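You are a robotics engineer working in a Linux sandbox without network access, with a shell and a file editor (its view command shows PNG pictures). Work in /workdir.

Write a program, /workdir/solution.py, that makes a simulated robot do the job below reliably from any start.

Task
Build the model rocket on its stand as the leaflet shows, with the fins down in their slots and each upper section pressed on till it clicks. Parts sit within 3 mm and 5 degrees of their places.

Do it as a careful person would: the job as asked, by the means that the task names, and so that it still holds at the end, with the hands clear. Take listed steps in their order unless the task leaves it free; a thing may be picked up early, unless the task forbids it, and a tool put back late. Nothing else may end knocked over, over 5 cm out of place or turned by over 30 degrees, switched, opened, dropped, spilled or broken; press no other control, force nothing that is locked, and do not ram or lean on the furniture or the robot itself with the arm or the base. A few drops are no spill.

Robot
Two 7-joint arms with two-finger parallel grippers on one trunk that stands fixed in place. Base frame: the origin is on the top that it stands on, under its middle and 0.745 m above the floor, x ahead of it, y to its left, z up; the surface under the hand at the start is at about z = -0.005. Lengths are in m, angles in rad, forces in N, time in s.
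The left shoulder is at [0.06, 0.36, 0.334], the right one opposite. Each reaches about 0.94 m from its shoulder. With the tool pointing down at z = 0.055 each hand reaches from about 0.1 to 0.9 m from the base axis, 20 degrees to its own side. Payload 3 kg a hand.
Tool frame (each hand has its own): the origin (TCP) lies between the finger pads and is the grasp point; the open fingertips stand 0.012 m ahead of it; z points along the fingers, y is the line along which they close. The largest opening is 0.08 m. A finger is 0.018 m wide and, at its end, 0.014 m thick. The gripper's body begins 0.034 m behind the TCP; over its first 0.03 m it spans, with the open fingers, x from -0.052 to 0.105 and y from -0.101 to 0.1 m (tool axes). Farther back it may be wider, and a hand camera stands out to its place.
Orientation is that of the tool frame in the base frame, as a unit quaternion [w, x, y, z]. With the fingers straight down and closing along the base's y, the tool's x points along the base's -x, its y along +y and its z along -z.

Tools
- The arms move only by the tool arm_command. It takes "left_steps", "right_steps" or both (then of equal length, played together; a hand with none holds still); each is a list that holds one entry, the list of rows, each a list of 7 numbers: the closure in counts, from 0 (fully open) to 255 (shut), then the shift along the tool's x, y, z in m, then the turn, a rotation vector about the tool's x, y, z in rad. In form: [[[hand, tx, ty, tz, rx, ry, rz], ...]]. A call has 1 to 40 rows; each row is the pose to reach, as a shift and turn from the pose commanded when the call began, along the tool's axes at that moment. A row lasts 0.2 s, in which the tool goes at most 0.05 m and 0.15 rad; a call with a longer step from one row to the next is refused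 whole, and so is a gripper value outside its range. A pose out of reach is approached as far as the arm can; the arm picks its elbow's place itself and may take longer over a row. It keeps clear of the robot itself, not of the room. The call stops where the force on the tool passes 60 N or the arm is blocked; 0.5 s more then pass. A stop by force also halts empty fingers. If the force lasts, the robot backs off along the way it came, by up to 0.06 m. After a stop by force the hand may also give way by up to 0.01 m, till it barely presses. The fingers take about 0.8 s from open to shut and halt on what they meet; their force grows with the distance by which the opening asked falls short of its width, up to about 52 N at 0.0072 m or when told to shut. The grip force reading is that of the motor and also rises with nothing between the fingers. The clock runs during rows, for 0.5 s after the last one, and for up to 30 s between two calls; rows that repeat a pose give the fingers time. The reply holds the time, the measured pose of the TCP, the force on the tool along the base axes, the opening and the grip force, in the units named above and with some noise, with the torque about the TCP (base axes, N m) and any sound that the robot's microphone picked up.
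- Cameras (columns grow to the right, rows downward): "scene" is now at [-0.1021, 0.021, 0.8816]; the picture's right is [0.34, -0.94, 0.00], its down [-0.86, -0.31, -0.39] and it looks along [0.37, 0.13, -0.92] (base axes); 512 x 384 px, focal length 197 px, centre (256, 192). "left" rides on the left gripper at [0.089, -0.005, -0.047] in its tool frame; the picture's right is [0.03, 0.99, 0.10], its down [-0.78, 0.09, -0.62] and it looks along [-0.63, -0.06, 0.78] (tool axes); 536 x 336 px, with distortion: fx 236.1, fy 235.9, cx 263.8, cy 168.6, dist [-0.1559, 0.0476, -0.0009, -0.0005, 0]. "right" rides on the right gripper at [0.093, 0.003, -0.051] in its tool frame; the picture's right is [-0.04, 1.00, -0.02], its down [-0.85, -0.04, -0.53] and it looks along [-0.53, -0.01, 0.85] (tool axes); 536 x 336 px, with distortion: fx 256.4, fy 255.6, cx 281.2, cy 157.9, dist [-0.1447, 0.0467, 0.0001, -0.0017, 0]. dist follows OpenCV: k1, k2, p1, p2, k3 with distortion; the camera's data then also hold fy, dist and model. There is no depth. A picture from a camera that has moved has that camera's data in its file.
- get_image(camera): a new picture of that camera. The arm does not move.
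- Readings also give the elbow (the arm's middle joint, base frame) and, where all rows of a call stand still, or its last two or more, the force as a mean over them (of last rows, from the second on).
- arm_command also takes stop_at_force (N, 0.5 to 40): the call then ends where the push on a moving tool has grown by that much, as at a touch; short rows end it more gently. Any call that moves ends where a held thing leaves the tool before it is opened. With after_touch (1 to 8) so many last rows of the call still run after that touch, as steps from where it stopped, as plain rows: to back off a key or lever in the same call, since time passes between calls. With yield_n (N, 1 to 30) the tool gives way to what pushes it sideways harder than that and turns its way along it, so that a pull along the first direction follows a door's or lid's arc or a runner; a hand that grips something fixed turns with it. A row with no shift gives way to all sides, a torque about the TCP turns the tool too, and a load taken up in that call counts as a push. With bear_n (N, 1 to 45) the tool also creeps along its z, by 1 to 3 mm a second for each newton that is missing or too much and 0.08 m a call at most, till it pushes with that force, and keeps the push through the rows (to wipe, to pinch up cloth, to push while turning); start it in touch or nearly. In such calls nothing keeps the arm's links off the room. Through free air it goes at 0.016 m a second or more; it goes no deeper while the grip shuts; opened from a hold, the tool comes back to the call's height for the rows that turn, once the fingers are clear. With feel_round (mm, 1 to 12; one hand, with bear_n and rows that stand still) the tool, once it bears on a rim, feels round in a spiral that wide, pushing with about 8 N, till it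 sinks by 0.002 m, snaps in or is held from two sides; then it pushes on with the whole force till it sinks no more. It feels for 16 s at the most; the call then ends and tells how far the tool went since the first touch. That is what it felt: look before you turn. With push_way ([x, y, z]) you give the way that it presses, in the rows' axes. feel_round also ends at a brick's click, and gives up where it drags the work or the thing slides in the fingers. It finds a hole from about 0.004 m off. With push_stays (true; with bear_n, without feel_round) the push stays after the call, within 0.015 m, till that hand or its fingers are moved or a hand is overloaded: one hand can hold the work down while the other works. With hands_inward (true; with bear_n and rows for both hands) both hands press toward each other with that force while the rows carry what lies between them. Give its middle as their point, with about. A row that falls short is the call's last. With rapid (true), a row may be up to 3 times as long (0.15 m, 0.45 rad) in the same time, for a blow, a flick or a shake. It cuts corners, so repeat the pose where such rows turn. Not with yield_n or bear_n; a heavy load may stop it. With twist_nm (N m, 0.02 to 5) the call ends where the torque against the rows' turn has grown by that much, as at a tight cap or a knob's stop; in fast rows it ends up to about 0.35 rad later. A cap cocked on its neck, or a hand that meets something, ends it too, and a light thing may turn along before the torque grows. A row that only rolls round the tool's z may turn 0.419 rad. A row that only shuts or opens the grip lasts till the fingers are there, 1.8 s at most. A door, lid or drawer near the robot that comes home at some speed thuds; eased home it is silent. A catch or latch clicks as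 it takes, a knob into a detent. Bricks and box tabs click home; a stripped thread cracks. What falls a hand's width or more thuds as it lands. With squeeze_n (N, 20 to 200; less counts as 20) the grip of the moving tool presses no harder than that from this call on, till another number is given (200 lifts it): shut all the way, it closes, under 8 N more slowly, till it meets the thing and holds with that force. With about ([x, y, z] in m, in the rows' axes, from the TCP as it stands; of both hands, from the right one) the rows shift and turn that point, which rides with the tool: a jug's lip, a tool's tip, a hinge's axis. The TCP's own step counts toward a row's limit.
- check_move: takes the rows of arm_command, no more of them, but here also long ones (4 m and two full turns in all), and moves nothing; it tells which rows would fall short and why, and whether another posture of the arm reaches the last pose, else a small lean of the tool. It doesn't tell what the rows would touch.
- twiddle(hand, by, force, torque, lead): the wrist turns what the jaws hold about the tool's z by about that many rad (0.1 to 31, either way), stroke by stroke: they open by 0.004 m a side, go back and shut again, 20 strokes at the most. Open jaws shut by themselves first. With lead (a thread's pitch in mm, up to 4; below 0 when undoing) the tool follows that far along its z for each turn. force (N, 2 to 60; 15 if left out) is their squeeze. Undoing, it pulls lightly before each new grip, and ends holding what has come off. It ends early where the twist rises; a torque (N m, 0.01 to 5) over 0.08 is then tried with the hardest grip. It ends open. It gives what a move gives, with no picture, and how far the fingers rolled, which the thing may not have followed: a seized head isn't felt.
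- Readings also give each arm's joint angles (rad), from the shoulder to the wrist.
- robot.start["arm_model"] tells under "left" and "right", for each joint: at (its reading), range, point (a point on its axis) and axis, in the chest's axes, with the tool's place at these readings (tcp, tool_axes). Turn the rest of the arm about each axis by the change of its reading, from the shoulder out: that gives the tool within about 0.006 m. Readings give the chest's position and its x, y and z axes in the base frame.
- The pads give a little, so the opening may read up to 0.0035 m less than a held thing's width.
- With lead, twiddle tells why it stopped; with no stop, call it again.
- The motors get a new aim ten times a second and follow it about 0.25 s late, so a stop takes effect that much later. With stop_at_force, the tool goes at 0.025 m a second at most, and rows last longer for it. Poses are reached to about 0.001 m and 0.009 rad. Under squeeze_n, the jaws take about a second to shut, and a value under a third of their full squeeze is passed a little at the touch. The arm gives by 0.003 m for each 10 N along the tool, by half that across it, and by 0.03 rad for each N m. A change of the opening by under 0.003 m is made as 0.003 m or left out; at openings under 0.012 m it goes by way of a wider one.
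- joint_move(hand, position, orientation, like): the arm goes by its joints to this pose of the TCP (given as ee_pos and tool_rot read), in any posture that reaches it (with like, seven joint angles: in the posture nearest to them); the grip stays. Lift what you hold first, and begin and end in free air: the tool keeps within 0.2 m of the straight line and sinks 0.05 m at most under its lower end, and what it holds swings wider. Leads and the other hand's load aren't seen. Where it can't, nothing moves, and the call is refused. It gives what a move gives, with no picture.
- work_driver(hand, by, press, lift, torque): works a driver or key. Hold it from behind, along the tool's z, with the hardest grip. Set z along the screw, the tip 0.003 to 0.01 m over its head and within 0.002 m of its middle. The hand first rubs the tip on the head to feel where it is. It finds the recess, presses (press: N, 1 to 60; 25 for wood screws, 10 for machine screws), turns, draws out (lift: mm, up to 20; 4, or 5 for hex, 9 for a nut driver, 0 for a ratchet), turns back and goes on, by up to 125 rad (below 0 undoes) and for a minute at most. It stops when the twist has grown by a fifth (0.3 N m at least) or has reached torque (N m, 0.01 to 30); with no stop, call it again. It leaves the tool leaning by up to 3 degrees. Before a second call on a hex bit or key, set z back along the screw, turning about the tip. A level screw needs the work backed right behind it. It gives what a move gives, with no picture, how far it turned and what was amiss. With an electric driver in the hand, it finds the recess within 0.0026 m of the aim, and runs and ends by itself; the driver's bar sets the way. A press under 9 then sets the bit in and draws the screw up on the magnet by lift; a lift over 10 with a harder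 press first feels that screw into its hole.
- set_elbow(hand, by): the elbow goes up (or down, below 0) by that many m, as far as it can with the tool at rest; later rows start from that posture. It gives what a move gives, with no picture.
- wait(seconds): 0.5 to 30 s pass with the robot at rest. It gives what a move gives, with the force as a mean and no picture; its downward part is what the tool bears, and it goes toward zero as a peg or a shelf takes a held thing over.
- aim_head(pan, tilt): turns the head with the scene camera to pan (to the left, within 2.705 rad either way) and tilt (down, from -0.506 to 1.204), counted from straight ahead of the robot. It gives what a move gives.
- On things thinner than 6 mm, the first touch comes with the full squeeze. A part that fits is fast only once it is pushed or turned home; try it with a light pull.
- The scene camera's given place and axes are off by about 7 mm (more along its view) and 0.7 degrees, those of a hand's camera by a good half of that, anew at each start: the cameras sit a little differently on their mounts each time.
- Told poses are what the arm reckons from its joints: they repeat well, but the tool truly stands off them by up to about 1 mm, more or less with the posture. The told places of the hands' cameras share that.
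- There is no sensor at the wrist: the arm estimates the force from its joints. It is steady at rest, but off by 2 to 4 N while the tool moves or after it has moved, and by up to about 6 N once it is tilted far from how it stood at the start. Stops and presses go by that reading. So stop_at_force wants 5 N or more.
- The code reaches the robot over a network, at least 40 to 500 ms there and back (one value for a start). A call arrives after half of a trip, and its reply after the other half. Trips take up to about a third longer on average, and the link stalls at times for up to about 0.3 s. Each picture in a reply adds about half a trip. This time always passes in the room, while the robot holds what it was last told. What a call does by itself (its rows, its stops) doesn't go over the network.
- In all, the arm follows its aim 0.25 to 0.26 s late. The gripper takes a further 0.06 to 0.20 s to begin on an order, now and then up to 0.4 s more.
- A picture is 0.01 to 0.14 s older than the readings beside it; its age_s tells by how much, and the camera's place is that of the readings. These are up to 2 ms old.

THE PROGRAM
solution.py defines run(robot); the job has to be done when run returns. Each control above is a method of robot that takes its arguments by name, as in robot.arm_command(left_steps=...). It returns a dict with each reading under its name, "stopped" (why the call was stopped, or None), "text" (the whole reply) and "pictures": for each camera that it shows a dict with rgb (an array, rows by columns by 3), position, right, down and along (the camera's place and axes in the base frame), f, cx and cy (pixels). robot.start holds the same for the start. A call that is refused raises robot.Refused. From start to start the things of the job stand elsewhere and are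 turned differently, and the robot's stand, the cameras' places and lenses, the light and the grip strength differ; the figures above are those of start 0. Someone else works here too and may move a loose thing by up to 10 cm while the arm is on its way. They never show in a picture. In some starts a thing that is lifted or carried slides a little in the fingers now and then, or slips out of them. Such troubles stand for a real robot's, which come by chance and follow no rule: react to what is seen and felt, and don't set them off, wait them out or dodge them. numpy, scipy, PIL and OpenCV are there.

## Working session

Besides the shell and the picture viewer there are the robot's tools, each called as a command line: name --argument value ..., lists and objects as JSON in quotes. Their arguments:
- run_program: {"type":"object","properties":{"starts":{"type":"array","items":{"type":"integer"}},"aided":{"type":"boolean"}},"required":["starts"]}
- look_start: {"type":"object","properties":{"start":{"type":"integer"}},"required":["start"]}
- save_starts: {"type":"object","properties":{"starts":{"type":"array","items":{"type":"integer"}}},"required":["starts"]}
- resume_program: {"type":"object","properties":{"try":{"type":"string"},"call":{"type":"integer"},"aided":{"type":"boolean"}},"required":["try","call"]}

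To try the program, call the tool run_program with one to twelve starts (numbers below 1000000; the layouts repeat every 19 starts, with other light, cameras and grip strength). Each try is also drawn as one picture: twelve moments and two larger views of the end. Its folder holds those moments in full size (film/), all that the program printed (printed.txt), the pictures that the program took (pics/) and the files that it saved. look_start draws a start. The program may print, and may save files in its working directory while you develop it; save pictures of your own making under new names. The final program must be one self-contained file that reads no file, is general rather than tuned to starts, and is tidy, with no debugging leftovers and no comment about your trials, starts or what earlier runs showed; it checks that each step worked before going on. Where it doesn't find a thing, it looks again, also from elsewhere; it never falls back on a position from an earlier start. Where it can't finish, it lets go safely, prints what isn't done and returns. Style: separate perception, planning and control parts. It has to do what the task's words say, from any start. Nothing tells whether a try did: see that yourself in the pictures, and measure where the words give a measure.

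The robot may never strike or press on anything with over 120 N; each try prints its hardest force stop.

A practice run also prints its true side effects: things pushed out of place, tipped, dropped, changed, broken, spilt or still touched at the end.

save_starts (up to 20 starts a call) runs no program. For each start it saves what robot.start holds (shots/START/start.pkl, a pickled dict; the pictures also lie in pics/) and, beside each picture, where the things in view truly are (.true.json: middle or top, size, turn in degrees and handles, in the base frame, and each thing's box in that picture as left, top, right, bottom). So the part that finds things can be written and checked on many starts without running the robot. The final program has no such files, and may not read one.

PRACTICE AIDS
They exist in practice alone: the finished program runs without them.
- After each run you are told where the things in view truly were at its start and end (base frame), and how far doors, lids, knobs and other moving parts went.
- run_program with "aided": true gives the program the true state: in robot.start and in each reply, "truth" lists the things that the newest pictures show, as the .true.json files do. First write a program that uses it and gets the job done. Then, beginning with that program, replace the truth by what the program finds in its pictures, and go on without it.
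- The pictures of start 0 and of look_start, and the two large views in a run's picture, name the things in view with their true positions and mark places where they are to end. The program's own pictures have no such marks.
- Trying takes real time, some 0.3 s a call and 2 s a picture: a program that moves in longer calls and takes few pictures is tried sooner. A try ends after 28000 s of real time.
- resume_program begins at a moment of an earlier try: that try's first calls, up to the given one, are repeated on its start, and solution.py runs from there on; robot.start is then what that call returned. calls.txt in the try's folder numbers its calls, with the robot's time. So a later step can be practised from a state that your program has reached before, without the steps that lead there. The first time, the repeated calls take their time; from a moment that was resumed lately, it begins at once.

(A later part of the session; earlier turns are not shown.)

View /workdir/v/ends.png

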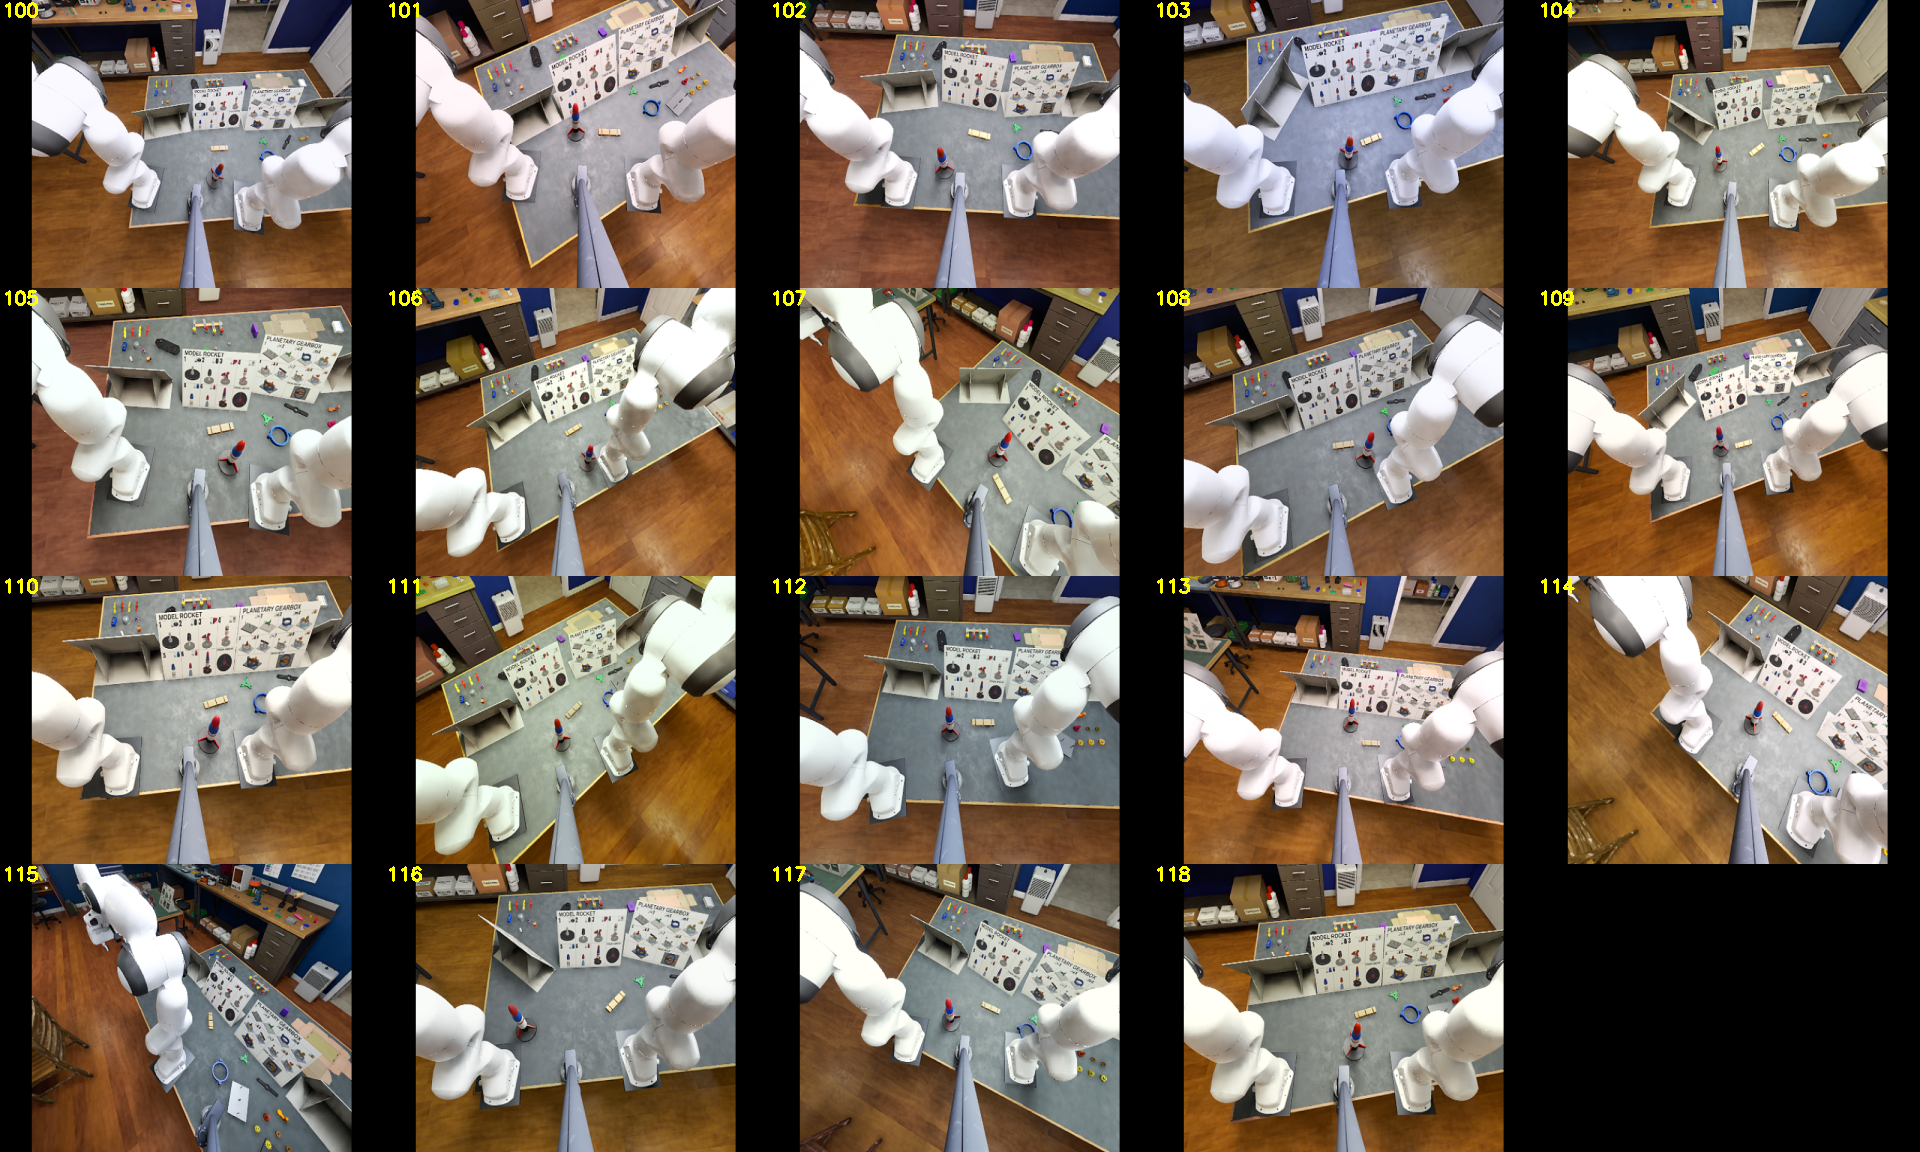

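View /workdir/v/slips.png

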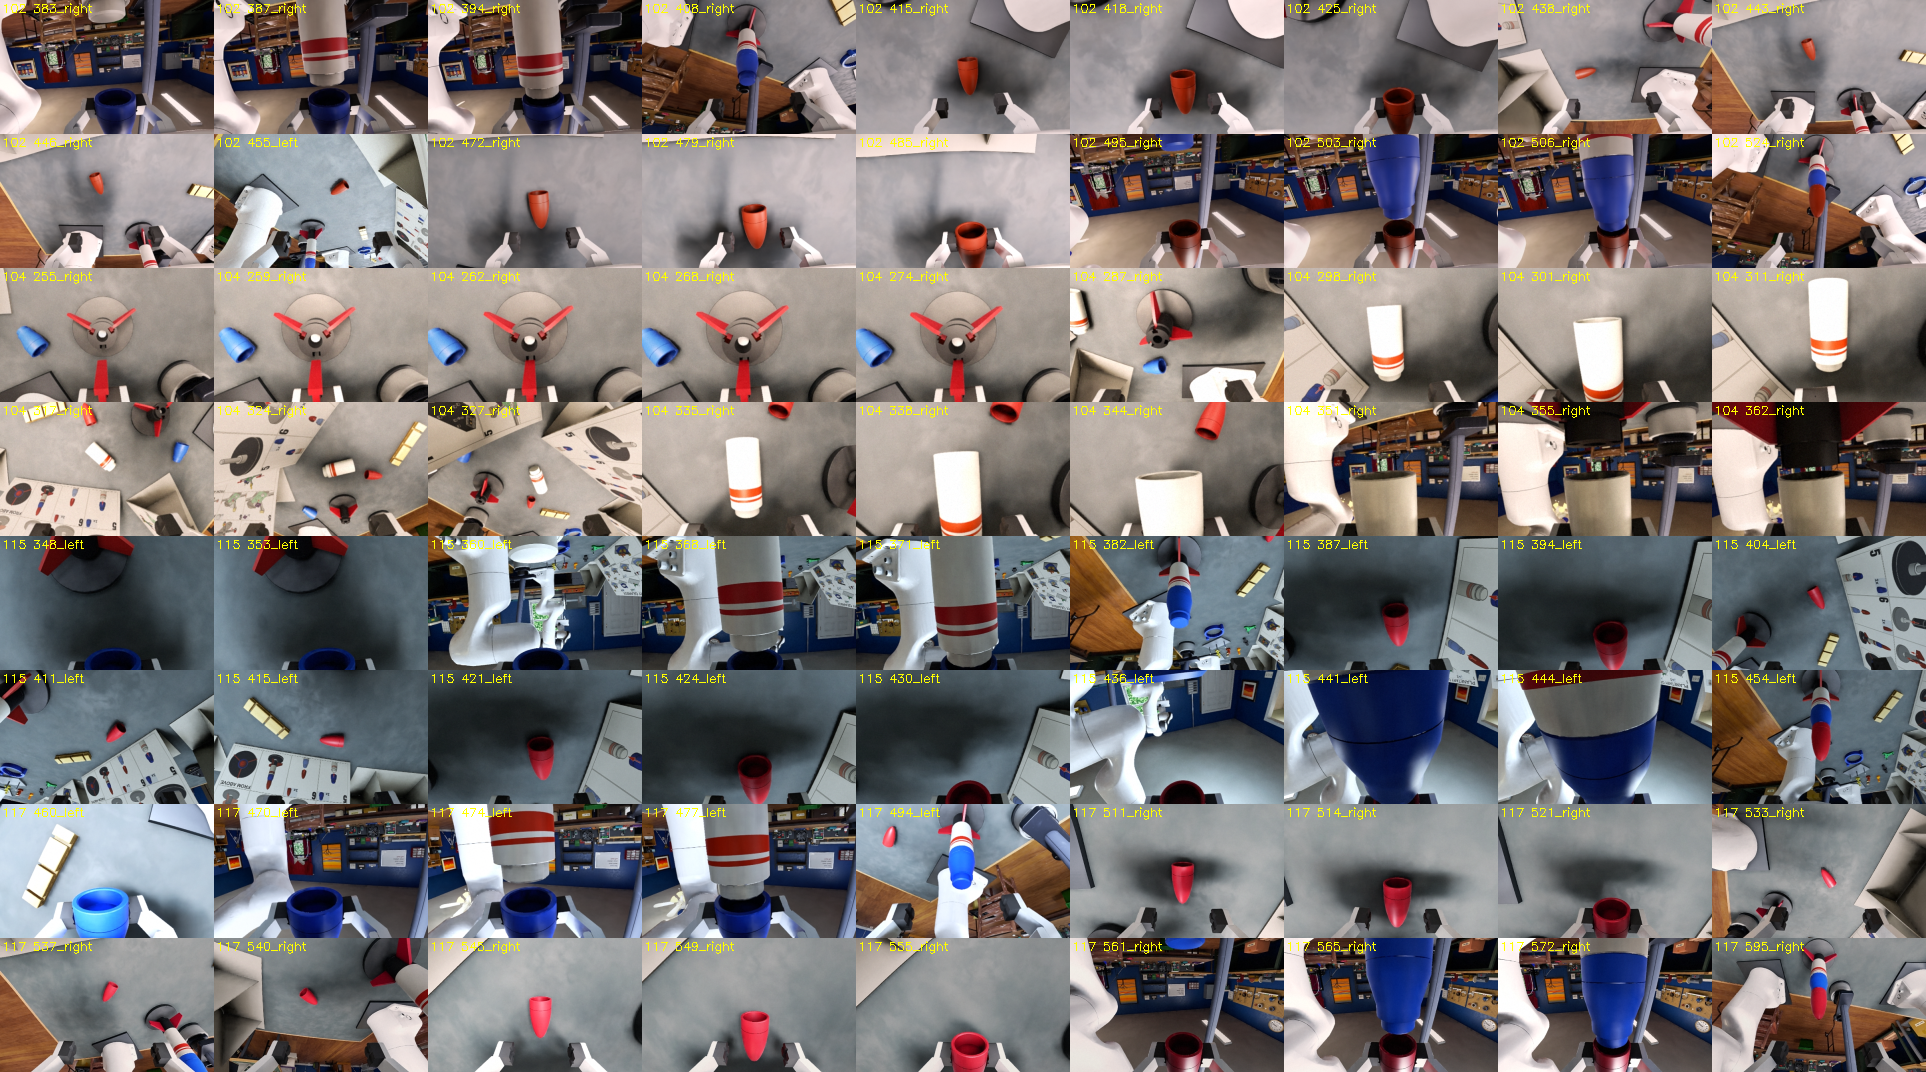

